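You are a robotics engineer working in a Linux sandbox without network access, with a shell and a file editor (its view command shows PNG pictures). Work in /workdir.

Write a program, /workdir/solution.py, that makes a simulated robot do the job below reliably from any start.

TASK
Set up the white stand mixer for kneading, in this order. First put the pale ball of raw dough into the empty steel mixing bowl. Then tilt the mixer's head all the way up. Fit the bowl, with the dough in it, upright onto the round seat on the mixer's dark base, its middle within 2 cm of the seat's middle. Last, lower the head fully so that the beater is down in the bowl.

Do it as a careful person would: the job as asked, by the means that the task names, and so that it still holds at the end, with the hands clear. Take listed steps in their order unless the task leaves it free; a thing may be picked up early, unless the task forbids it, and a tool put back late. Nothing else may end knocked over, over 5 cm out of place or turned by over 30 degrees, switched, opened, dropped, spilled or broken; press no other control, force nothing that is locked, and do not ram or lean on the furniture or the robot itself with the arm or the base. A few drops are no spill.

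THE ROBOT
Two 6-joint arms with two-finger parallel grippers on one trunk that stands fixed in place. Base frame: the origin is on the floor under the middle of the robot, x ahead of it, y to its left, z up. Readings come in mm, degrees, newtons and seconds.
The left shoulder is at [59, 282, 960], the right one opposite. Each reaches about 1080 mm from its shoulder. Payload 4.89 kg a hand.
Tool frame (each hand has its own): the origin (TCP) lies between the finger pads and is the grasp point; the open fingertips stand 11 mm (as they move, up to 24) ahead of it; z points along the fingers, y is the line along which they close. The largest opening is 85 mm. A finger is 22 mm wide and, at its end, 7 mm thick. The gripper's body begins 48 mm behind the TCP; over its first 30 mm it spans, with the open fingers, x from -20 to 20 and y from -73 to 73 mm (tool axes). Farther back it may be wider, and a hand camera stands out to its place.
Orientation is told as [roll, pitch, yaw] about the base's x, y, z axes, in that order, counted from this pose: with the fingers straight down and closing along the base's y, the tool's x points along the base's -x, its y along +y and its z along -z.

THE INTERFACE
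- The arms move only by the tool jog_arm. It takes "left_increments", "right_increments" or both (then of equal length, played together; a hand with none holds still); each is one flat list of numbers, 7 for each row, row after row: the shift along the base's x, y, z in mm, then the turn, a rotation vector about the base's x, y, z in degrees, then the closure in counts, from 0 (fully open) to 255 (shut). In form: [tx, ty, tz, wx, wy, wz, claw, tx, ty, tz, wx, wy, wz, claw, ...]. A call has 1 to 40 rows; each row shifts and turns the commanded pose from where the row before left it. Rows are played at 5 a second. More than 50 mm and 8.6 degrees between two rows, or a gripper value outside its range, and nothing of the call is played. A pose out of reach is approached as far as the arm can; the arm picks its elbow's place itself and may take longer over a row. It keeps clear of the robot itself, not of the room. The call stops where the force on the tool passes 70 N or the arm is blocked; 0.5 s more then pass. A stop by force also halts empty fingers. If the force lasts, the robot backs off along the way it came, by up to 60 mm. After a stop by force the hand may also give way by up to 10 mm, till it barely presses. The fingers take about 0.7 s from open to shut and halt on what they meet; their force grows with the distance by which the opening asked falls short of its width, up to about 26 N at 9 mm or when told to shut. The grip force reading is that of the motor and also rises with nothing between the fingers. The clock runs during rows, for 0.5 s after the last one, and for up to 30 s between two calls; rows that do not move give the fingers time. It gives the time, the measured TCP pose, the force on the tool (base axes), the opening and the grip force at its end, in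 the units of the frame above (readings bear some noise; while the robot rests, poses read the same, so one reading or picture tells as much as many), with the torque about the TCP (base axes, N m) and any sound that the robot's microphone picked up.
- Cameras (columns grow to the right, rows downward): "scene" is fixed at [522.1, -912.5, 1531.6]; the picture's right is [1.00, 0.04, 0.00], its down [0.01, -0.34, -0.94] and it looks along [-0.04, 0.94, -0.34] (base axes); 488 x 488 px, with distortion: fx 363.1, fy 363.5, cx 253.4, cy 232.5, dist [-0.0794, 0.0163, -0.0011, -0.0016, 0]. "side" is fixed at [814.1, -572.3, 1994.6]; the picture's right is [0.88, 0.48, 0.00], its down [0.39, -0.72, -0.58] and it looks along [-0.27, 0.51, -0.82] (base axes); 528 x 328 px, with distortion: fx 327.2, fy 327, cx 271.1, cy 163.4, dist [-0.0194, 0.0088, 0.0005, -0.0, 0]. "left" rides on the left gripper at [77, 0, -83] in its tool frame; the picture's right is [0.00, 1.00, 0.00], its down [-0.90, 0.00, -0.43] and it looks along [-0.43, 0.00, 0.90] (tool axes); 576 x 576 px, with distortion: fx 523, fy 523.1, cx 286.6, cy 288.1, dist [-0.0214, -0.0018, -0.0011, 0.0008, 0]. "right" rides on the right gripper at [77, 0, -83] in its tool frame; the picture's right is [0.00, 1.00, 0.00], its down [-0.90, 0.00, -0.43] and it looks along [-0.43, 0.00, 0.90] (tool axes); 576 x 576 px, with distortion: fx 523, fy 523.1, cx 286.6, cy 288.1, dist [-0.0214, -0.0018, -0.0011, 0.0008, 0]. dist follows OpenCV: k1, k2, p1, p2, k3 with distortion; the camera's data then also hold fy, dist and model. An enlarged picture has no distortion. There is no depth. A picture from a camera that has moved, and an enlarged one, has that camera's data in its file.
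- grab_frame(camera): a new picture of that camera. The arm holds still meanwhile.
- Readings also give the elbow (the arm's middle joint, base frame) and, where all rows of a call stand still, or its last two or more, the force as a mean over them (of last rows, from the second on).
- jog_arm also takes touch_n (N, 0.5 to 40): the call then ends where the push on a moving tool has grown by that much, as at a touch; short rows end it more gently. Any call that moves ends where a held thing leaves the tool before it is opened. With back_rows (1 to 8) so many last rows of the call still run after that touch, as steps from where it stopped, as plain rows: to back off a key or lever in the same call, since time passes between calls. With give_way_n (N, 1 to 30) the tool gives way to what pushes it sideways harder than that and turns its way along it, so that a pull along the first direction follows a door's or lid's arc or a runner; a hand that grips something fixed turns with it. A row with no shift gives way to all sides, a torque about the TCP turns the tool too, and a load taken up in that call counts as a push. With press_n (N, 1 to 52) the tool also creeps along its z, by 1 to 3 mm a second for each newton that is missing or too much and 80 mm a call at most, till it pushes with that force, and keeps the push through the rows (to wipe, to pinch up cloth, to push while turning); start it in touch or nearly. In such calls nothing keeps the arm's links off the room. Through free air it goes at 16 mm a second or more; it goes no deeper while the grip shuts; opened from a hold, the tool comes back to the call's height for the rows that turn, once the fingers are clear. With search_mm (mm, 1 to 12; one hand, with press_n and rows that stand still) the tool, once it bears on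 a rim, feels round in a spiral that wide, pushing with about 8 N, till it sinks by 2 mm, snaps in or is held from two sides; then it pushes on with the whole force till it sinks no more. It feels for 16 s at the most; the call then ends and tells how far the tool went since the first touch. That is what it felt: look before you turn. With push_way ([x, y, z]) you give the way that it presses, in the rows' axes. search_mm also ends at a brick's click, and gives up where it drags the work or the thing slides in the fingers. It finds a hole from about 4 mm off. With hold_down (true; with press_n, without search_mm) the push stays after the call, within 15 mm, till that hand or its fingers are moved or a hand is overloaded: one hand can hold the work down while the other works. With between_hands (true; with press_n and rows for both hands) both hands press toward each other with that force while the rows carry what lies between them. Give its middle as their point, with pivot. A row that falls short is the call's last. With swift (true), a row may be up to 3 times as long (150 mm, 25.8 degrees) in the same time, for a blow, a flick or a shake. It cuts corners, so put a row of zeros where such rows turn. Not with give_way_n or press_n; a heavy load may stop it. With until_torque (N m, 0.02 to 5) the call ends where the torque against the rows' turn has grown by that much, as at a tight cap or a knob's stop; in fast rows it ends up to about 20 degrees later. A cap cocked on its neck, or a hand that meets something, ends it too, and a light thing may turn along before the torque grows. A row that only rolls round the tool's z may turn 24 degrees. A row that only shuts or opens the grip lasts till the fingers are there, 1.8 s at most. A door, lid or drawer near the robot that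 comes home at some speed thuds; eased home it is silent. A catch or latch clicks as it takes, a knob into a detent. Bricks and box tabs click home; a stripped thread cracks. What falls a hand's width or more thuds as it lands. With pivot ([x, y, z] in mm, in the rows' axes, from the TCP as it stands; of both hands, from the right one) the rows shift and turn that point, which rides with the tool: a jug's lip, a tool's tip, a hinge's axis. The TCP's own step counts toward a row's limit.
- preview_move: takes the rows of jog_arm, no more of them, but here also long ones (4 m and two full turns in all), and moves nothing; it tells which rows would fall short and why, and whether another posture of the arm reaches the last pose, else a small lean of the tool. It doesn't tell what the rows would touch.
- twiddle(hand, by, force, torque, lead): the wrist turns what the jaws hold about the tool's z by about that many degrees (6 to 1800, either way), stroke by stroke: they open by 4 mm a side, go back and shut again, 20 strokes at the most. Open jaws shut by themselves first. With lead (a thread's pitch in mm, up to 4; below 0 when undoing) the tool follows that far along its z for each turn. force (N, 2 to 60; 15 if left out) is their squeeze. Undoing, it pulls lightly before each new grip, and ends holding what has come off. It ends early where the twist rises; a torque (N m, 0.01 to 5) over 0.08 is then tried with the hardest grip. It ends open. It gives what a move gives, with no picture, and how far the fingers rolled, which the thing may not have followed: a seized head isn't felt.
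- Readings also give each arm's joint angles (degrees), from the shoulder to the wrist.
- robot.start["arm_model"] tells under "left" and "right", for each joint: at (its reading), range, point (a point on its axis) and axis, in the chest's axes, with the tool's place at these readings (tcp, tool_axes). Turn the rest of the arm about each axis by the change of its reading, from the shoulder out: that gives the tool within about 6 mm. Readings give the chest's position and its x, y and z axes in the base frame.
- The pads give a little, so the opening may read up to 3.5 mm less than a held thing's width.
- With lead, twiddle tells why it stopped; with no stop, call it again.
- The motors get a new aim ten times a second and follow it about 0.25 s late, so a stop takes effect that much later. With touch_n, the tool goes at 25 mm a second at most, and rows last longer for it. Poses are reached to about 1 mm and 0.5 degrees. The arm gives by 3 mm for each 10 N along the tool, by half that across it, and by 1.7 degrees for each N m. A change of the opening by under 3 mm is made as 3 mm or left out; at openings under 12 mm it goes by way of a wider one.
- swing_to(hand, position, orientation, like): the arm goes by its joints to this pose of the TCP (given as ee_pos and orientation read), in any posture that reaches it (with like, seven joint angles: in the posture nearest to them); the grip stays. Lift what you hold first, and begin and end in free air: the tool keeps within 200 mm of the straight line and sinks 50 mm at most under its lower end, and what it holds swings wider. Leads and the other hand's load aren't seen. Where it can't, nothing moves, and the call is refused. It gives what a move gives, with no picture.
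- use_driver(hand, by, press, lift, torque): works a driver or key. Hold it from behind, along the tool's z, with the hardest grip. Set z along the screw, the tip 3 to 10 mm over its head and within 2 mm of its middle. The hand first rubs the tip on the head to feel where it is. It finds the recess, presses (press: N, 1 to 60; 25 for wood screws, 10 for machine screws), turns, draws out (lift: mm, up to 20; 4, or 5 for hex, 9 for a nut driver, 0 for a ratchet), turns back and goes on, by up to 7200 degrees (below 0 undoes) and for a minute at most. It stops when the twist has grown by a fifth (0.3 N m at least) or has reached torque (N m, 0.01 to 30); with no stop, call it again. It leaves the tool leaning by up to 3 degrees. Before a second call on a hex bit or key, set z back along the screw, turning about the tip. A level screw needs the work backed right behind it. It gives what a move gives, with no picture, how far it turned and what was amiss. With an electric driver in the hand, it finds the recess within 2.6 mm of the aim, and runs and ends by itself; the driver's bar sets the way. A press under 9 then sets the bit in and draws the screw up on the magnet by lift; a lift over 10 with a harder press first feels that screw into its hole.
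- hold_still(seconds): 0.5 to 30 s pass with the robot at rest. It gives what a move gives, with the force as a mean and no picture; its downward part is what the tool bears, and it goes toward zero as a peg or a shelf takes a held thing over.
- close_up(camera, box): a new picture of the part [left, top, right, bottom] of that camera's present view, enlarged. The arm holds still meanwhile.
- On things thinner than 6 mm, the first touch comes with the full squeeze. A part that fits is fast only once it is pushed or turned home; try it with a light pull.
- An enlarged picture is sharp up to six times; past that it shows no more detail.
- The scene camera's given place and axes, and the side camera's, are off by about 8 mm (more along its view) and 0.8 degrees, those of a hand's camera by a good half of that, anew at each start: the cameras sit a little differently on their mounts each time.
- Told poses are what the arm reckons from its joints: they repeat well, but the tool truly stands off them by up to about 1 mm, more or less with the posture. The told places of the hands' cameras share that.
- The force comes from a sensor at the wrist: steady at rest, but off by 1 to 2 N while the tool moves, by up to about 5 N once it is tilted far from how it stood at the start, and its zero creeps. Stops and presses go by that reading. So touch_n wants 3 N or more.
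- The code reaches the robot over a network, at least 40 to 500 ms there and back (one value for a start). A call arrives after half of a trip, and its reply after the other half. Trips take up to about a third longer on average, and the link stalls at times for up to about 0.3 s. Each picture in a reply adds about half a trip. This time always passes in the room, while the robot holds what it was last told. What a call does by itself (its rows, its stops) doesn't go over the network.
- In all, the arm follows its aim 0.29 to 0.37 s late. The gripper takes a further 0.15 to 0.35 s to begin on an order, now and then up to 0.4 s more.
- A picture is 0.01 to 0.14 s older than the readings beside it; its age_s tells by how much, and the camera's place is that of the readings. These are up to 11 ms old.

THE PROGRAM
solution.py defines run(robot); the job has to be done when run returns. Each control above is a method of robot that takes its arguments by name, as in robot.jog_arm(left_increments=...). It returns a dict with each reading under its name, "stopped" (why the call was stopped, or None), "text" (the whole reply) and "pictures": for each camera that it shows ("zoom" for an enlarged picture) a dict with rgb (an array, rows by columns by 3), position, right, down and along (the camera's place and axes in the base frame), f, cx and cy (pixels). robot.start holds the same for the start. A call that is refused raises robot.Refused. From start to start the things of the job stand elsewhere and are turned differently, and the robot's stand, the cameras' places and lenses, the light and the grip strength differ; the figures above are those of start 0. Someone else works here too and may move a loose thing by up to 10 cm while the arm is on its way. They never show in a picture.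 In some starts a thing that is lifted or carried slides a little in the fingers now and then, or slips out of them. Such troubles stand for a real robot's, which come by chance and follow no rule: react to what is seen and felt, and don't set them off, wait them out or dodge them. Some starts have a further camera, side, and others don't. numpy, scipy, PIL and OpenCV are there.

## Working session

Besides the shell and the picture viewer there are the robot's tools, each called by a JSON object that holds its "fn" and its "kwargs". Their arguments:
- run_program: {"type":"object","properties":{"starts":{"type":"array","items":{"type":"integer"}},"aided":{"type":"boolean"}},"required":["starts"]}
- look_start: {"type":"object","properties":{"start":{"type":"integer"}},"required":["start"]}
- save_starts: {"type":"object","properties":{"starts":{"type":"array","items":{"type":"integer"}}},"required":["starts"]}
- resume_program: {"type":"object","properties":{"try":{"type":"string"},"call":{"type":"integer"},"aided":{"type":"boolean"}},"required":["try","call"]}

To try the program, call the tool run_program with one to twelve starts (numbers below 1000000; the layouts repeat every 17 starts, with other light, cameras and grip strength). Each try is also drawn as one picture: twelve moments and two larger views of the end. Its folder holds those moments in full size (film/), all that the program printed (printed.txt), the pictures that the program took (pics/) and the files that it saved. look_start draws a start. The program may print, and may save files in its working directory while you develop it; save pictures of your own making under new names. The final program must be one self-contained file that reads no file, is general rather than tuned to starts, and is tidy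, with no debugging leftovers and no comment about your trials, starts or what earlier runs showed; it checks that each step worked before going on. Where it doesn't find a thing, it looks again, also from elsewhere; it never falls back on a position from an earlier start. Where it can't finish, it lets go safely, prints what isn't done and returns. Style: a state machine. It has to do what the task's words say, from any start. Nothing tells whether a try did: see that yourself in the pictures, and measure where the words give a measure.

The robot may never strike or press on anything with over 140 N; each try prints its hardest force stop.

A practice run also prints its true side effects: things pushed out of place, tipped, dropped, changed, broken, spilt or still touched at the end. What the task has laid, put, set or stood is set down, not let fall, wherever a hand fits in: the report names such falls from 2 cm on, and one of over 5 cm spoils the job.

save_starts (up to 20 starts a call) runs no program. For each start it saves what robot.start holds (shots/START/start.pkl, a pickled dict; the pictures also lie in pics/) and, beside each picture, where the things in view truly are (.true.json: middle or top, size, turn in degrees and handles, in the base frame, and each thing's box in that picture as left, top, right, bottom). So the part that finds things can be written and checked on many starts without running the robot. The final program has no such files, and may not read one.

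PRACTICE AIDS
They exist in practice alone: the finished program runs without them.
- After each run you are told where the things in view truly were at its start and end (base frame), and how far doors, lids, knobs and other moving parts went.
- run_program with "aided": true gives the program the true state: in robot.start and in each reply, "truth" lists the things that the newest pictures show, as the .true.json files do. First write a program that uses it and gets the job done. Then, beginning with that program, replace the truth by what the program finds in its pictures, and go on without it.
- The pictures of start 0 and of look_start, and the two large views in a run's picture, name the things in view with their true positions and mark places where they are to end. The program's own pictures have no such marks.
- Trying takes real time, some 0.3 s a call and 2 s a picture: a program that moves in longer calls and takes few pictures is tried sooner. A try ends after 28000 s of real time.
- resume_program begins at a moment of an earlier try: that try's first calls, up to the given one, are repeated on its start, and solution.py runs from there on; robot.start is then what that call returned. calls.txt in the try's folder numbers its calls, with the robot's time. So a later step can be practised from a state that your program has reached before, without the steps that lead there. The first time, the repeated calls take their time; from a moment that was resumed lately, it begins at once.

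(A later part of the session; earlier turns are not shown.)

```bash
cd /workdir && ls && wc -l src/*.py && cat dev/build.sh && cat dev/patch.py
```

```text
__pycache__
dev
pics
runs
shots
solution.py
src
start0
  144 src/a_geom.py
  156 src/b_plan.py
  342 src/c_ways.py
   69 src/d_view.py
  203 src/e1_fit.py
  229 src/e2_find.py
  148 src/f_body.py
  160 src/g_scene.py
  330 src/h_job.py
 1781 total
cd /workdir
if [ "$1" = final ]; then cat src/*.py | grep -v '^ *note(' > solution.py; else cat src/*.py dev/patch.py > solution.py; fi
python -m py_compile solution.py

import pickle,traceback
np.set_printoptions(precision=1,suppress=True,linewidth=200)
_T={}; _N=[0]
def _true():
    t=_T; hd=t['stand mixer head']; f=bearing(np.array(hd['handles'][0])-hd['pivot']); c=np.array(hd['pivot'])+135*heading(f)
    b=t['mixer bowl']; p=np.array(b['centre']); e=bearing(np.array(b['handles'][0])-p); p=p-18.3*heading(e)
    return Mixer(c[0],c[1],f,hd['now']),Bowl(p[0],p[1],p[2]-75,e),np.array(t['ball of dough']['centre'])
def _f(x):
    if isinstance(x,(float,np.floating)): return round(float(x),1)
    if isinstance(x,Bowl): return np.array(astuple(x))
    if isinstance(x,Room):
        if not _T: return f'{np.array(astuple(x.mixer))} {np.array(astuple(x.bowl))}'
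        m,b,d=_true(); return f'err m{wrap(np.array(astuple(x.mixer))-astuple(m))} b{wrap(np.array(astuple(x.bowl))-astuple(b))}'
    if isinstance(x,Patch): return f'dough {x.place-(_true()[2] if _T else 0)} {x.width:.0f}x{x.length:.0f} c{x.contrast:.2f} r{x.redness:.2f} {x.whole}'
    if isinstance(x,np.ndarray) and x.shape==(2,6): return ''
    return x
def note(*a):
    try: print(*[_f(x) for x in a],file=open('log.txt','a'))
    except Exception as e: print('note failed',repr(e),file=open('log.txt','a'))
def _picture(s,camera):
    rep=s.robot.grab_frame(camera=camera); _N[0]+=1
    for t in (s.robot.start.get('truth',[]) if _N[0]==1 else [])+rep.get('truth',[]):
        k=t['name']+('_top' if 'top' in t else ''); o=_T.get(k); _T[k]=t
        if o and k in('ball of dough','mixer bowl','stand mixer','kettle') and np.linalg.norm(np.array(o['centre'])-t['centre'])>12: note('   moved',k,o['centre'],t['centre'],t.get('yaw'),t.get('tilt'),'shot',_N[0])
    p=dict(rep['pictures'][camera]); p.update(hand=camera,truth=dict(_T),fresh=[t['name'] for t in rep.get('truth',[])],readings={k:v for k,v in s.readings.items() if k not in('pictures','truth')},n=_N[0],by=[f.name for f in traceback.extract_stack()[-6:-2] if f.name!='<listcomp>'])
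    pickle.dump(p,open('v%02d.pkl'%_N[0],'wb')); return p
Body.picture=_picture
_run=run
def run(robot):
    try: _run(robot)
    except Exception: note('CRASH',traceback.format_exc()[-900:])
```

```bash
cd /workdir && cat src/a_geom.py src/b_plan.py
```

```text
"""Set up a stand mixer: dough into the bowl, head up, bowl onto the seat, head down.

Lengths are in mm, angles in degrees, forces in N, all in the robot's base frame.
"""
import itertools
import math
from dataclasses import astuple, dataclass, replace

import cv2
import numpy as np
from scipy import ndimage
from scipy.spatial import ConvexHull
from scipy.spatial.transform import Rotation, Slerp

HANDS = ("left", "right")
X, Y, Z = np.eye(3)
TOOL_DOWN = np.diag([-1.0, 1.0, -1.0])

# A hand's camera in the tool's axes: its place, and its right, down and viewing directions as columns.
CAMERA_PLACE = np.array([77.0, 0.0, -83.0])
CAMERA_AXES = np.column_stack([Y, [-0.9025, 0, -0.4308], [-0.4308, 0, 0.9025]])

# The counter.
TOP = 910.0
COUNTER_DEPTH = 625.0
SURVEYED = 780.0

# The mixer, in its own axes: forward, sideways, and up from the counter.
SEAT = np.array([70.0, 0.0, 41.0])
SEAT_RADIUS = 55.0
HINGE = np.array([-135.0, 0.0, 232.0])
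GRIP_BAR = np.array([166.0, 0.0, 288.0])
HEAD_UP = 50.0

# The bowl: its wall as (radius, height), and its ear, the loop handle, likewise.
RIM_RADIUS, RIM_HEIGHT = 99.0, 150.0
BOWL_WALL = np.array([[0, 4], [42, 4], [45, 14], [72, 35], [88, 65], [97, 105], [99, 150.0]])
BOWL_EAR = np.array([[99, 135], [120, 135], [131, 122], [131, 77], [120, 64], [90, 60.0]])


class Trouble(Exception):
    """A step did not work out; the text says what was seen or felt."""


# ---------------------------------------------------------------- geometry

def unit(v):
    v = np.asarray(v, float)
    return v / np.linalg.norm(v, axis=-1, keepdims=True)


def heading(angle):
    return np.array([math.cos(math.radians(angle)), math.sin(math.radians(angle)), 0.0])


def bearing(v):
    return math.degrees(math.atan2(v[1], v[0]))


def wrap(angle):
    return (angle + 180.0) % 360.0 - 180.0


def turn(axis, angle):
    return Rotation.from_rotvec(unit(axis) * angle, degrees=True).as_matrix()


def turn_between(a, b):
    return Rotation.from_matrix(b @ a.T).as_rotvec(degrees=True)


def tool_axes(along, closing):
    z = unit(along)
    y = unit(closing - z * (closing @ z))
    return np.column_stack([np.cross(y, z), y, z])


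def leaning(yaw, lean, towards):
    """Tool turned by yaw, its fingers leaning from straight down towards a bearing."""
    return turn(np.cross(heading(towards), Z), lean) @ turn(Z, yaw) @ TOOL_DOWN


def densify(poses, step=20.0, twist=5.0):
    """Poses (place, axes) along the straight legs between the given ones."""
    out = [poses[0]]
    for (p, a), (q, b) in zip(poses, poses[1:]):
        w = turn_between(a, b)
        n = max(1, math.ceil(np.linalg.norm(q - p) / step), math.ceil(np.linalg.norm(w) / twist))
        share = np.arange(1, n + 1)[:, None] / n
        out += zip(p + (q - p) * share, Rotation.from_rotvec(w * share, degrees=True).as_matrix() @ a)
    return out


@dataclass(frozen=True)
class Mixer:
    x: float
    y: float
    facing: float
    tilt: float = 0.0

    @property
    def forward(self):
        return heading(self.facing)

    @property
    def sideways(self):
        return heading(self.facing + 90)

    def frame(self, head=False):
        """Origin and axes of the body, or of the tilting head."""
        origin = np.array([self.x, self.y, TOP])
        axes = np.column_stack([self.forward, self.sideways, Z])
        if head:
            tilted = axes @ turn(-Y, self.tilt)
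            return origin + axes @ HINGE - tilted @ HINGE, tilted
        return origin, axes

    def place(self, points, head=False):
        origin, axes = self.frame(head)
        return origin + points @ axes.T

    def local(self, points, head=False):
        origin, axes = self.frame(head)
        return (points - origin) @ axes


@dataclass(frozen=True)
class Bowl:
    x: float
    y: float
    z: float = TOP
    ear: float = 0.0

    @property
    def foot(self):
        return np.array([self.x, self.y, self.z])

    def ring(self, radius, height, angles):
        a = np.radians(angles)
        return self.foot + np.column_stack([radius * np.cos(a), radius * np.sin(a), np.full(len(a), height)])

    def ear_points(self, profile=BOWL_EAR):
        return self.foot + profile[:, :1] * heading(self.ear) + profile[:, 1:] * Z


# ---------------------------------------------------------------- arms and clearance

class Arm:
    """Kinematics of one arm, elbow up, for many poses at once, and its outline as balls."""

    def __init__(self, start, hand):
        model = start["arm_model"][hand]
        point, axis = np.array(model["point"]), np.array(model["axis"])
        across = unit(axis[1])
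        self.mirror = np.array([1.0, 1.0 if hand == "left" else -1.0, 1.0])
        self.base = (np.array(start["chest position"]) + point[0]) * self.mirror
        self.offsets = (point[[1, 3, 5]] - point[0]) @ across * self.mirror[1]
        self.upper = np.linalg.norm(np.cross(point[3] - point[1], across))
        self.fore = np.linalg.norm(np.cross(point[4] - point[3], across))
        self.wrist = abs((point[6] - point[5]) @ axis[5])
        self.tool = abs((np.array(model["tcp"]) - point[5]) @ axis[6])
        self.limits = np.delete(np.array(model["range"]), 2, axis=0)
        self.limits[2, 0] = 14.0
        self.limits[4] = 12.0, 168.0

    def joints(self, places, axes):
        """Joint angles for tool poses; NaN where a pose is out of reach."""
        x, z = axes[:, :, 0] * self.mirror, axes[:, :, 2] * self.mirror
        centre = places * self.mirror - self.tool * z - self.base
        with np.errstate(invalid="ignore", divide="ignore"):
            pan = (np.arctan2(centre[:, 1], centre[:, 0])
                   - np.arcsin(self.offsets[2] / np.hypot(centre[:, 0], centre[:, 1])))
            out = np.column_stack([np.cos(pan), np.sin(pan), 0 * pan])
            across = np.cross(Z, out)
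            link = unit(np.cross(z, across))
            end = centre - self.wrist * link
            far, high = (end * out).sum(1), end[:, 2]
            elbow = np.arccos((far ** 2 + high ** 2 - self.upper ** 2 - self.fore ** 2)
                              / (2 * self.upper * self.fore))
            lift = np.arctan2(far, high) - np.arctan2(self.fore * np.sin(elbow),
                                                      self.upper + self.fore * np.cos(elbow))
            pitch = lift + elbow + np.arctan2(link[:, 2], (link * out).sum(1))
            swing = np.pi / 2 + np.arcsin((z * across).sum(1))
        roll = np.arctan2((np.cross(link, x) * z).sum(1), -(link * x).sum(1))
        return np.degrees(np.column_stack([-pan, lift, elbow, pitch, swing, roll]))

    def slack(self, q):
        """How far each posture stays inside the joints' ranges."""
        gap = np.minimum(q - self.limits[:, 0], self.limits[:, 1] - q).min(1)
        return np.nan_to_num(gap, nan=-90.0)

    def chain(self, q):
        """Corner points of the arm from the shoulder out, and the tool's place and axes."""
        pan, lift, elbow, pitch, swing, roll = np.radians(np.nan_to_num(q)).T[:, :, None]
        out = np.cos(pan) * X - np.sin(pan) * Y
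        across = np.cross(Z, out)

        def raised(angle):
            return np.sin(angle) * out + np.cos(angle) * Z

        bend = self.base + self.upper * raised(lift)
        end = bend + self.fore * raised(lift + elbow)
        link = raised(lift + elbow - pitch + np.pi / 2)
        z = np.sin(swing) * np.cross(across, link) - np.cos(swing) * across
        x = -np.cos(roll) * link + np.sin(roll) * np.cross(z, link)
        first, second, third = (d * across for d in self.offsets)
        centre = end + third + self.wrist * link
        points = [self.base + first, bend + first, bend + second, end + second,
                   end + second + 20 * across, end + third, end + third - 20 * link,
                   centre, centre - 20 * z, centre + 135 * z]
        x, z = x * self.mirror, z * self.mirror
        return (np.stack(points, 1) * self.mirror, (centre * self.mirror) + self.tool * z,
                np.stack([x, np.cross(z, x), z], 2))

    def balls(self, q, tool):
        """Centres and radii of balls that cover the arm and a tool outline (x, y, z, radius)."""
        points, places, axes = self.chain(q)
        centres, radii = [], []
        for a, b, count, radius in ((0, 1, 8, 62), (1, 2, 3, 66), (2, 3, 10, 48), (4, 5, 5, 48),
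                                    (6, 7, 4, 48), (8, 9, 6, 45)):
            share = np.linspace(0, 1, count)[:, None]
            centres.append(points[:, a, None] * (1 - share) + points[:, b, None] * share)
            radii += [radius] * count
        centres.append(places[:, None] + np.einsum("nij,kj->nki", axes, tool[:, :3]))
        return np.concatenate(centres, 1), np.concatenate([radii, tool[:, 3]])


def gripper(gap, fingers=True):
    """Outline of the gripper with its camera, as balls (x, y, z, radius) in tool axes."""
    balls = [(0, 0, -85, 39), (84, 0, -98, 25), (55, 0, -112, 20), (-48, 0, -100, 22)]
    for side in (-1, 1):
        balls += [(0, side * (36 + gap / 6), -62, 23), (0, side * (16 + gap * 0.42), -34, 16)]
        if fingers:
            balls += [(0, side * (gap / 2 + 2), z, 10) for z in (-12, 8)]
    return np.array(balls, float)


def box_distance(points, low, high):
    low, high = np.array(low, float), np.array(high, float)
    d = np.abs(points - (low + high) / 2) - (high - low) / 2
    return np.linalg.norm(np.maximum(d, 0), axis=-1) + np.minimum(d.max(-1), 0)


def line_distance(points, line):
    best = np.inf
    for a, b in zip(line, line[1:]):
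        share = np.clip((points - a) @ (b - a) / ((b - a) @ (b - a)), 0, 1)
        best = np.minimum(best, np.linalg.norm(points - a - share[..., None] * (b - a), axis=-1))
    return best


BODY_BOXES = (((-175, -127, 0), (175, 127, 38)), ((-160, -60, 0), (-40, 60, 230)))
HEAD_BOXES = (((-172, -66, 224), (140, 66, 348)), ((-115, 60, 258), (-55, 90, 318)),
              ((32, -38, 205), (108, 38, 230)), ((63, -52, 72), (77, 52, 210)),
              ((135, -48, 281), (173, 48, 295)))


@dataclass(frozen=True)
class Room:
    """What an arm has to keep clear of."""
    edge: float
    mixer: Mixer = None
    bowl: Bowl = None
    posts: tuple = ()
    balls: tuple = None

    def distance(self, points):
        d = box_distance(points, (self.edge - 40, -3000, 0), (3000, 3000, TOP))
        d = np.minimum(d, self.edge + COUNTER_DEPTH - 10 - points[..., 0])
        d = np.minimum(d, np.hypot(np.maximum(self.edge - points[..., 0], 0),
                                   np.maximum(SURVEYED - np.abs(points[..., 1]), 0)))
        for x, y, radius, top in self.posts:
            aside, above = np.hypot(points[..., 0] - x, points[..., 1] - y) - radius, points[..., 2] - top
            d = np.minimum(d, np.hypot(np.maximum(aside, 0), np.maximum(above, 0))
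                           + np.minimum(np.maximum(aside, above), 0))
        if self.mixer:
            for head, boxes in ((False, BODY_BOXES), (True, HEAD_BOXES)):
                local = self.mixer.local(points, head)
                for box in boxes:
                    d = np.minimum(d, box_distance(local, *box))
        if self.bowl:
            local = points - self.bowl.foot
            section = np.stack([np.hypot(local[..., 0], local[..., 1]), local[..., 2]], -1)
            d = np.minimum(d, line_distance(section, BOWL_WALL) - 2)
            d = np.minimum(d, line_distance(points, self.bowl.ear_points()) - 5)
        if self.balls:
            for centre, radius in zip(*self.balls):
                d = np.minimum(d, np.linalg.norm(points - centre, axis=-1) - radius)
        return d

    def clearance(self, arm, q, tool):
        """Least distance of the arm from the room in each posture; far below 0 if out of reach."""
        slack = arm.slack(q)
        gap = slack - 100.0
        ok = slack >= 0
        if ok.any():
            centres, radii = arm.balls(q[ok], tool)
            gap[ok] = (self.distance(centres) - radii).min(1)
        return gap
```

```bash
cd /workdir && cat src/c_ways.py src/d_view.py
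```

```text
# ---------------------------------------------------------------- choosing grips and ways

OPEN, GAP_BAR, GAP_RIM, GAP_DOUGH, PINCH = 85.0, 50.0, 42.0, 50.0, 17.0
DOUGH_HELD = np.array([(-42, 0, 24, 33), (0, 0, 22, 38), (42, 0, 24, 33)], float)
RIM_DEPTH = 24.0
WALL_SLOPE = 3.0
BOWL_LIFT = 28.0


def postures(arm, poses):
    return arm.joints(np.array([p for p, _ in poses]), np.array([a for _, a in poses]))


def way_clearance(arm, room, poses, tool):
    """Least clearance along straight legs; a jump of a joint counts as out of reach."""
    q = postures(arm, densify(poses))
    gap = room.clearance(arm, q, tool).min()
    return gap if len(q) < 2 or np.nanmax(np.abs(np.diff(q, axis=0)), initial=0) < 25 else -100.0


def backed(pose, distance):
    return pose[0] - distance * pose[1][:, 2], pose[1]


def raised(pose, height):
    return pose[0] + height * Z, pose[1]


def free_way(arm, room, start, goal, tool, margin=30.0):
    """Poses that lead through free air from start to goal, or None."""
    ends = postures(arm, [start, goal])
    if np.isnan(ends[0]).any():
        ends[0] = postures(arm, [(start[0] - 10 * Z, start[1])])[0]
    if np.isnan(ends).any() or arm.slack(ends)[1] < 0:
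        return None
    ends[0] = np.clip(ends[0], arm.limits[:, 0] + 0.01, arm.limits[:, 1] - 0.01)
    at_ends = room.clearance(arm, ends, tool)

    def clear(q):
        need = np.full(len(q), margin)
        for end, gap in zip(ends, at_ends):
            need = np.minimum(need, gap - 2 + np.abs(q - end).max(1))
        return (room.clearance(arm, q, tool) >= need).all()

    def line(a, b):
        return np.linspace(a, b, 2 + int((np.abs(b - a) / [1.5, 1.5, 1.5, 3, 3, 6]).max()))

    straight = postures(arm, densify([start, goal]))
    if np.abs(np.diff(straight, axis=0)).max() < 15 and clear(straight):
        return [start, goal]
    stops = search_joints(arm, ends, lambda a, b: clear(line(a, b)))
    if stops is None:
        return None
    _, places, axes = arm.chain(np.vstack([line(a, b)[1:] for a, b in zip(stops, stops[1:])]))
    return [start, *zip(places[:-1], axes[:-1]), goal]


def search_joints(arm, ends, linked):
    """Postures between two ends, joined by clear lines: two trees grown until they meet."""
    rng = np.random.default_rng(0)
    low = np.maximum(ends.min(0) - [30, 45, 30, 40, 30, 20], arm.limits[:, 0])
    high = np.minimum(ends.max(0) + [30, 10, 30, 40, 30, 20], arm.limits[:, 1])
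    trees = [[[ends[0]]], [[ends[1]]]]
    path = list(ends) if linked(*ends) else None

    def nearest(tree, q):
        return min(tree, key=lambda branch: np.abs((branch[-1] - q) * [2, 2, 2, 1, 1, 0.3]).sum())

    for count in range(800):
        if path is not None:
            break
        grown, other = trees[count % 2], trees[1 - count % 2]
        aim = rng.uniform(low, high)
        branch = nearest(grown, aim)
        q = branch[-1] + (aim - branch[-1]) * min(1.0, 30 / np.abs(aim - branch[-1]).max())
        if linked(branch[-1], q):
            grown.append(branch + [q])
            meeting = nearest(other, q)
            if linked(q, meeting[-1]):
                path = (grown[-1] + meeting[::-1])[::-1 if count % 2 else 1]
    if path is None:
        return None
    short, at = [path[0]], 0
    while at < len(path) - 1:
        at = next(k for k in range(len(path) - 1, at, -1) if k == at + 1 or linked(path[at], path[k]))
        short.append(path[at])
    return short


def camera_pose(place, target, spin):
    """Tool pose that puts the hand's camera at a place, aimed at a target and spun about its view."""
    along = unit(target - place)
    right = turn(along, spin) @ unit(Y - along * along[1])
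    axes = np.column_stack([right, np.cross(along, right), along]) @ CAMERA_AXES.T
    return place - axes @ CAMERA_PLACE, axes


def dough_entry(bowl, axes):
    """Places of the tool above the bowl, at its rim, and where the dough meets its bottom."""
    aside = axes[..., 2] * [1, 1, 0]
    return [bowl.foot + height * Z + shift * aside for height, shift in ((230, 0), (150, 0), (72, 32))]


def plan_dough_entry(arm, room, bowl):
    """Tool axes for reaching into the bowl, best first, with their clearances."""
    options = [(yaw, lean, towards) for yaw in range(-180, 180, 15) for lean in (6, 12, 18, 24, 30, 36)
               for towards in range(-90, 91, 15)]
    axes = np.array([leaning(*option) for option in options])
    gaps = np.full(len(axes), 14.0)
    places = dough_entry(bowl, axes)
    room = replace(room, bowl=bowl)
    for place in (*places, (places[1] + places[2]) / 2):
        q = arm.joints(place, axes)
        gaps = np.minimum(gaps, room.clearance(arm, q, gripper(GAP_DOUGH)))
        gaps[arm.slack(q) < 5] = -100
    order = np.argsort(0.1 * np.array(options)[:, 1] - gaps)
    return axes[order], gaps[order]


def plan_dough_grips(arm, room, dough):
    """Poses for pinching the dough from above, upright ones first."""
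    options = [(yaw, 0, 0) for yaw in range(-180, 180, 15)]
    options += [(yaw, lean, towards) for lean in (15, 30, 45) for yaw in range(-180, 180, 30)
                for towards in range(-90, 91, 30)]
    axes = np.array([leaning(*option) for option in options])
    good = np.ones(len(axes), bool)
    for back in (5, 60, 130):
        q = arm.joints(dough + 3 * Z - back * axes[:, :, 2], axes)
        good &= (room.clearance(arm, q, gripper(OPEN, fingers=back > 50)) > 14) & (arm.slack(q) > 8)
    return [(dough + 3 * Z, a) for a in axes[good]]


def plan_dough_carry(arm, room, start, end):
    """A way for the held dough, as low and as well above the counter as the mixer allows."""
    tool = np.vstack([gripper(25), DOUGH_HELD])
    side = math.copysign(1, end[0][1] - start[0][1])
    halfway = Rotation.from_rotvec(turn_between(start[1], end[1]) / 2, degrees=True).as_matrix() @ start[1]
    middle = start[0] + (end[0] - start[0]) * 0.45
    middle[2] = start[0][2]
    ways = [(0.0, [start, (middle, halfway), (end[0] - side * 150 * Y, end[1]), end]), (40.0, [start, end])]
    for inset, height, lean, yaw in itertools.product((90, 60, 35, 15, -30, -90), (110, 220, 430),
                                                      (15, 35, 55), (-90, 90, -135, 135)):
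        axes = leaning(yaw, lean, 0)
        before, after = (np.array([room.edge + inset, room.mixer.y + side * d, TOP + height]) for d in (-170, 70))
        over = np.array([after[0], after[1] + side * 50, max(after[2], end[0][2])])
        cost = (100 + 0.3 * height + lean + 4 * max(0, 60 - inset)
                + 0.5 * np.linalg.norm(turn_between(start[1], axes))
                + 0.5 * np.linalg.norm(turn_between(axes, end[1])))
        ways.append((cost, [start, (before, axes), (after, axes), (over, axes), end]))
    for _, way in sorted(ways, key=lambda option: option[0]):
        if room.clearance(arm, postures(arm, way), tool).min() > 10 and way_clearance(arm, room, way, tool) > 10:
            return way
    return None


def hands_by_nearness(arms, place):
    return sorted(arms, key=lambda hand: np.linalg.norm(arms[hand].base * arms[hand].mirror - place))


def plan_dough_move(arms, room, dough):
    """The hand, and its axes at the dough and in the bowl, for putting the dough in; None if there is no way."""
    for hand in hands_by_nearness(arms, dough.place):
        arm = arms[hand]
        entries, gaps = plan_dough_entry(arm, room, room.bowl)
        grips = plan_dough_grips(arm, room, dough.place)
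        if gaps[0] < 6 or not grips:
            continue
        awkward = np.array([8 * math.degrees(math.acos(min(1, -axes[2, 2])))
                            + 2 * max(dough.length - dough.width - 20, 0) * abs(axes[:, 1] @ heading(dough.lengthwise))
                            for _, axes in grips])
        for entry in entries[gaps > gaps[0] - 3][:24:6]:
            end = (dough_entry(room.bowl, entry)[0], entry)
            rolls = postures(arm, [end, *grips])[:, 5]
            for index in np.argsort(np.abs(rolls[1:] - rolls[0]) + awkward)[:2]:
                if plan_dough_carry(arm, room, raised(grips[index], 80), end):
                    return hand, grips[index][1], entry
    return None


@dataclass(frozen=True)
class BarGrip:
    """A hold on the head's grip bar: on its middle, or, skewed far, from the side on its corner.

    The round bar may roll in the fingers, so the tool's pitch against the head can differ down and up.
    """
    hand: str
    flip: int
    skew: float
    pitch_down: float
    pitch_up: float

    @property
    def on_corner(self):
        return abs(self.skew) > 60

    def pose(self, mixer):
        pitch = turn(-Y, self.pitch_down + (self.pitch_up - self.pitch_down) * mixer.tilt / HEAD_UP)
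        skew = turn(Z, self.skew)
        axes = (mixer.frame(head=True)[1] @ (skew @ pitch if self.on_corner else pitch @ skew)
                @ tool_axes(-X, self.flip * Z))
        spot = GRIP_BAR + self.on_corner * math.copysign(32, self.skew) * Y
        return mixer.place(spot, head=True) - 6 * axes[:, 2], axes


def plan_bar_grips(arms, room):
    """Holds with which an arm can follow the head's whole arc, best first."""
    options = [*itertools.product((1, -1), (0, 20, -20, 35, -35, 45, -45, 55, -55), (35, 25, 10),
                                  (0, -15, -25, -35, -45)),
               *itertools.product((1, -1), (65, -65, 78, -78, 90, -90, 100, -100), (0, 10, 18), (10, 0, -10, -18))]
    ranked = []
    for hand, arm in arms.items():
        grips = [BarGrip(hand, *option) for option in options]
        gaps, slacks = np.full(len(grips), 30.0), np.full(len(grips), 20.0)
        for tilt, back in ((0, 0), (0, 90), (12, 0), (25, 0), (38, 0), (HEAD_UP + 2, 0), (HEAD_UP, 90)):
            mixer = replace(room.mixer, tilt=tilt)
            q = postures(arm, [backed(grip.pose(mixer), back) for grip in grips])
            outline = gripper(GAP_BAR, fingers=False)
            gaps = np.minimum(gaps, replace(room, mixer=mixer).clearance(arm, q, outline))
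            slacks = np.minimum(slacks, arm.slack(q))
        for gap, slack, grip in zip(gaps, slacks, grips):
            if grip.on_corner:
                awkward = 14 + 0.3 * (abs(grip.pitch_down) + abs(grip.pitch_up))
            else:
                awkward = 0.3 * abs(grip.skew) + 0.1 * abs(grip.pitch_down - 15) + 0.15 * abs(grip.pitch_up + 15)
            if gap > 3 and slack > 2:
                ranked.append((min(gap, 16) + slack - awkward, grip))
    return [grip for _, grip in sorted(ranked, key=lambda option: -option[0])]


@dataclass(frozen=True)
class RimGrip:
    """A pinch on the bowl's rim, so far round from its ear, the tool leaning along the rim."""
    hand: str
    flip: int
    around: float
    lean: float

    def pose(self, bowl):
        out = heading(bowl.ear + self.around)
        axes = turn(np.cross(Z, out), WALL_SLOPE) @ turn(out, self.lean) @ tool_axes(-Z, self.flip * out)
        return bowl.foot + (RIM_RADIUS - 1) * out + (RIM_HEIGHT - RIM_DEPTH) * Z, axes


def bowl_stations(stops):
    """Places of the bowl along straight legs, its ear turning evenly on each."""
    out = [stops[0]]
    for a, b in zip(stops, stops[1:]):
        a, b = (np.array([c.x, c.y, c.z, c.ear]) for c in (a, b))
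        count = max(1, math.ceil(np.linalg.norm((b - a)[:3]) / 20), math.ceil(abs(b[3] - a[3]) / 5))
        out += [Bowl(*row) for row in np.linspace(a, b, count + 1)[1:]]
    return out


def bowl_clearance(room, bowl):
    angles = np.arange(0, 360, 10)
    outline = np.vstack([bowl.ring(RIM_RADIUS, RIM_HEIGHT, angles), bowl.ring(88, 65, angles), bowl.ear_points()])
    return replace(room, bowl=None).distance(outline).min()


def carrying_height(mixer, bowl):
    """The bowl is carried low over the counter, and rises as it nears the mixer's base."""
    apart = box_distance(mixer.local(bowl.foot) * [1, 1, 0], *BODY_BOXES[0])
    return TOP + BOWL_LIFT + SEAT[2] * np.clip((150 - apart) / 70, 0, 1)


def bowl_ways(room, bowl, goal):
    """Clear ways for the bowl to its goal, as stations; all but the first and the last are lifted."""
    if np.hypot(bowl.x - goal.x, bowl.y - goal.y) < 60:
        options = [[bowl, goal]]
    else:
        toward = bearing(bowl.foot - goal.foot)
        options = [[bowl, Bowl(*(goal.foot + reach * heading(toward + swerve)), goal.ear), goal]
                   for swerve, reach in itertools.product((0, 25, -25, 50, -50, 75, -75), (110, 190))]
    for stops in options:
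        lifted = [replace(station, z=carrying_height(room.mixer, station)) for station in bowl_stations(stops)]
        ends = lifted[0], lifted[-1]
        least = min(bowl_clearance(room, end) for end in ends) - 2
        far = [min(np.linalg.norm(station.foot - end.foot) for end in ends) for station in lifted]
        if all(bowl_clearance(room, station) > min(20, least + 0.1 * d) and station.x > min(room.edge + 40, bowl.x - 1)
               for station, d in zip(lifted, far)):
            yield [bowl, *lifted, goal]


def plan_bowl_move(arms, room, bowl, spot, suits=lambda goal: True):
    """A rim grip and the bowl's stations for setting it down at a spot, or None."""
    ranked = []
    for hand, arm in arms.items():
        grips = [RimGrip(hand, *option) for option in itertools.product(
            (1, -1), range(45, 316, 15), (0, 15, -15, 30, -30, 45, -45))]

        def rate(grips, at):
            gaps, slacks = np.full(len(grips), 25.0), np.full(len(grips), 15.0)
            for back, lift in ((0, 0), (0, 25), (65, 0)):
                q = postures(arm, [raised(backed(grip.pose(at), back), lift) for grip in grips])
                gaps = np.minimum(gaps, replace(room, bowl=None).clearance(arm, q, gripper(GAP_RIM)))
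                slacks = np.minimum(slacks, arm.slack(q))
            return np.where((gaps > 8) & (slacks > 4), gaps + slacks, -1.0)

        grips = [grip for grip in grips if tool_spares_bowl(grip, bowl)]
        picks = rate(grips, bowl)
        grips, picks = [g for g, pick in zip(grips, picks) if pick > 0], picks[picks > 0]
        for twist in range(-150, 151, 15):
            goal = Bowl(*spot, bowl.ear + twist)
            if grips and suits(goal):
                ranked += [(min(pick, put) - 0.35 * abs(grip.lean) - 0.06 * abs(twist), grip, goal)
                           for grip, pick, put in zip(grips, picks, rate(grips, goal)) if put > 0]
    ways = {}
    for _, grip, goal in sorted(ranked, key=lambda option: -option[0])[:80]:
        if goal not in ways:
            ways[goal] = list(itertools.islice(bowl_ways(room, bowl, goal), 4))
        for stations in ways[goal]:
            poses = [grip.pose(station) for station in stations]
            if way_clearance(arms[grip.hand], replace(room, bowl=None), poses, gripper(8)) > 8:
                return grip, stations
    return None


def tool_spares_bowl(grip, bowl):
    """Whether the gripper's body and camera stay above the rim in this grip."""
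    place, axes = grip.pose(bowl)
    body = gripper(GAP_RIM)[:4]
    return ((place + body[:, :3] @ axes.T)[:, 2] - body[:, 3]).min() > bowl.z + RIM_HEIGHT - 5


def ear_clears_column(mixer, bowl):
    return abs(wrap(bowl.ear - mixer.facing)) < 125



def plan_room_making(arms, room, dough):
    """A rim grip and stations that take the bowl to where the hand with the dough fits in, or None."""
    arm = arms[hands_by_nearness(arms, dough.place)[0]]
    spots = [replace(room.bowl, x=room.edge + inset, y=room.bowl.y + shift, z=TOP)
             for inset in (75, 100, 140) for shift in range(-180, 181, 30)]
    spots = [spot for spot in spots if bowl_clearance(room, replace(spot, ear=90)) > 20
             and np.linalg.norm(spot.foot - room.bowl.foot) > 15 and np.linalg.norm(spot.foot - dough.place) > 220
             and box_distance(room.mixer.local(spot.foot), *BODY_BOXES[0]) > 95]
    gaps = [min(11, plan_dough_entry(arm, room, spot)[1][0]) for spot in spots]
    ranked = sorted(zip(gaps, spots), key=lambda o: 0.02 * np.linalg.norm(o[1].foot - room.bowl.foot) - o[0])
    plans = (plan_bowl_move(arms, room, room.bowl, spot.foot) for gap, spot in ranked[:5] if gap > 7)
    return next(filter(None, plans), None)


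# ---------------------------------------------------------------- pictures

def corners(*spans):
    return np.array(list(itertools.product(*spans)), float)


class View:
    """A picture of a hand's camera, freed of distortion, with the robot's own parts masked out.

    The mount is the camera's shift and turn against its told place, in its own axes.
    """

    def __init__(self, picture, hand, gap, other_arm, mount):
        self.hand, self.mount = hand, mount
        self.focal = np.array([picture["f"], picture["fy"]])
        self.centre = np.array([picture["cx"], picture["cy"]])
        self.told_place = np.array(picture["position"], float)
        self.told_axes = np.array([picture["right"], picture["down"], picture["along"]], float)
        lens = np.array([[self.focal[0], 0, self.centre[0]], [0, self.focal[1], self.centre[1]], [0, 0, 1]])
        rgb = cv2.undistort(np.ascontiguousarray(picture["rgb"]), lens, np.array(picture["dist"], float))
        rgb = cv2.GaussianBlur(rgb.astype(np.float32), (0, 0), 0.9)
        self.colour = np.log(rgb + 10)
        self.light = np.log(rgb.mean(2) + 20)
        self.free = self.unhidden(gap, other_arm)

    @property
    def place(self):
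        return self.told_place + self.mount[:3] @ self.told_axes

    @property
    def axes(self):
        return Rotation.from_rotvec(self.mount[3:], degrees=True).as_matrix().T @ self.told_axes

    def pixels(self, points):
        seen = (points - self.place) @ self.axes.T
        return self.centre + self.focal * seen[..., :2] / np.maximum(seen[..., 2:], 1.0)

    def rays(self, pixels):
        flat = (pixels - self.centre) / self.focal
        return np.concatenate([flat, np.ones_like(flat[..., :1])], -1) @ self.axes

    def at_height(self, pixels, z):
        rays = self.rays(pixels)
        return self.place + rays * (z - self.place[2]) / np.minimum(rays[..., 2:], -1e-3)

    def unhidden(self, gap, other_arm):
        free = np.zeros(self.light.shape, np.float32)
        free[6:-6, 6:-6] = 1
        for side in (-1, 1):
            tip = 27 - 13 * gap / 85
            for part in (corners((-13, 13), (gap / 2 - 3, gap / 2 + 11), (-30, tip)),
                         corners((-21, 21), (gap / 2 + 3, gap / 2 + 22), (-40, tip - 34)),
                         corners((-21, 21), (gap / 2 - 5, 75), (-60, tip - 52))):
                seen = (part * [1, side, 1] - CAMERA_PLACE) @ CAMERA_AXES
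                outline = cv2.convexHull((self.centre + self.focal * seen[:, :2] / seen[:, 2:]).astype(np.int32))
                cv2.fillConvexPoly(free, outline, 0)
        for centre, radius in zip(*other_arm):
            depth = (centre - self.place) @ self.axes[2]
            if depth > 1.5 * radius:
                spread = np.linalg.norm(centre - self.place) / depth
                cv2.circle(free, [int(c) for c in self.pixels(centre)], int(self.focal[0] * spread * (radius + 6) / depth),
                           0, -1)
        return free

    def read(self, image, pixels):
        """An image's values at pixels, given as rows of points; zero outside of it."""
        return cv2.remap(image, np.clip(pixels, -99, 9999).astype(np.float32), None, cv2.INTER_LINEAR)
```

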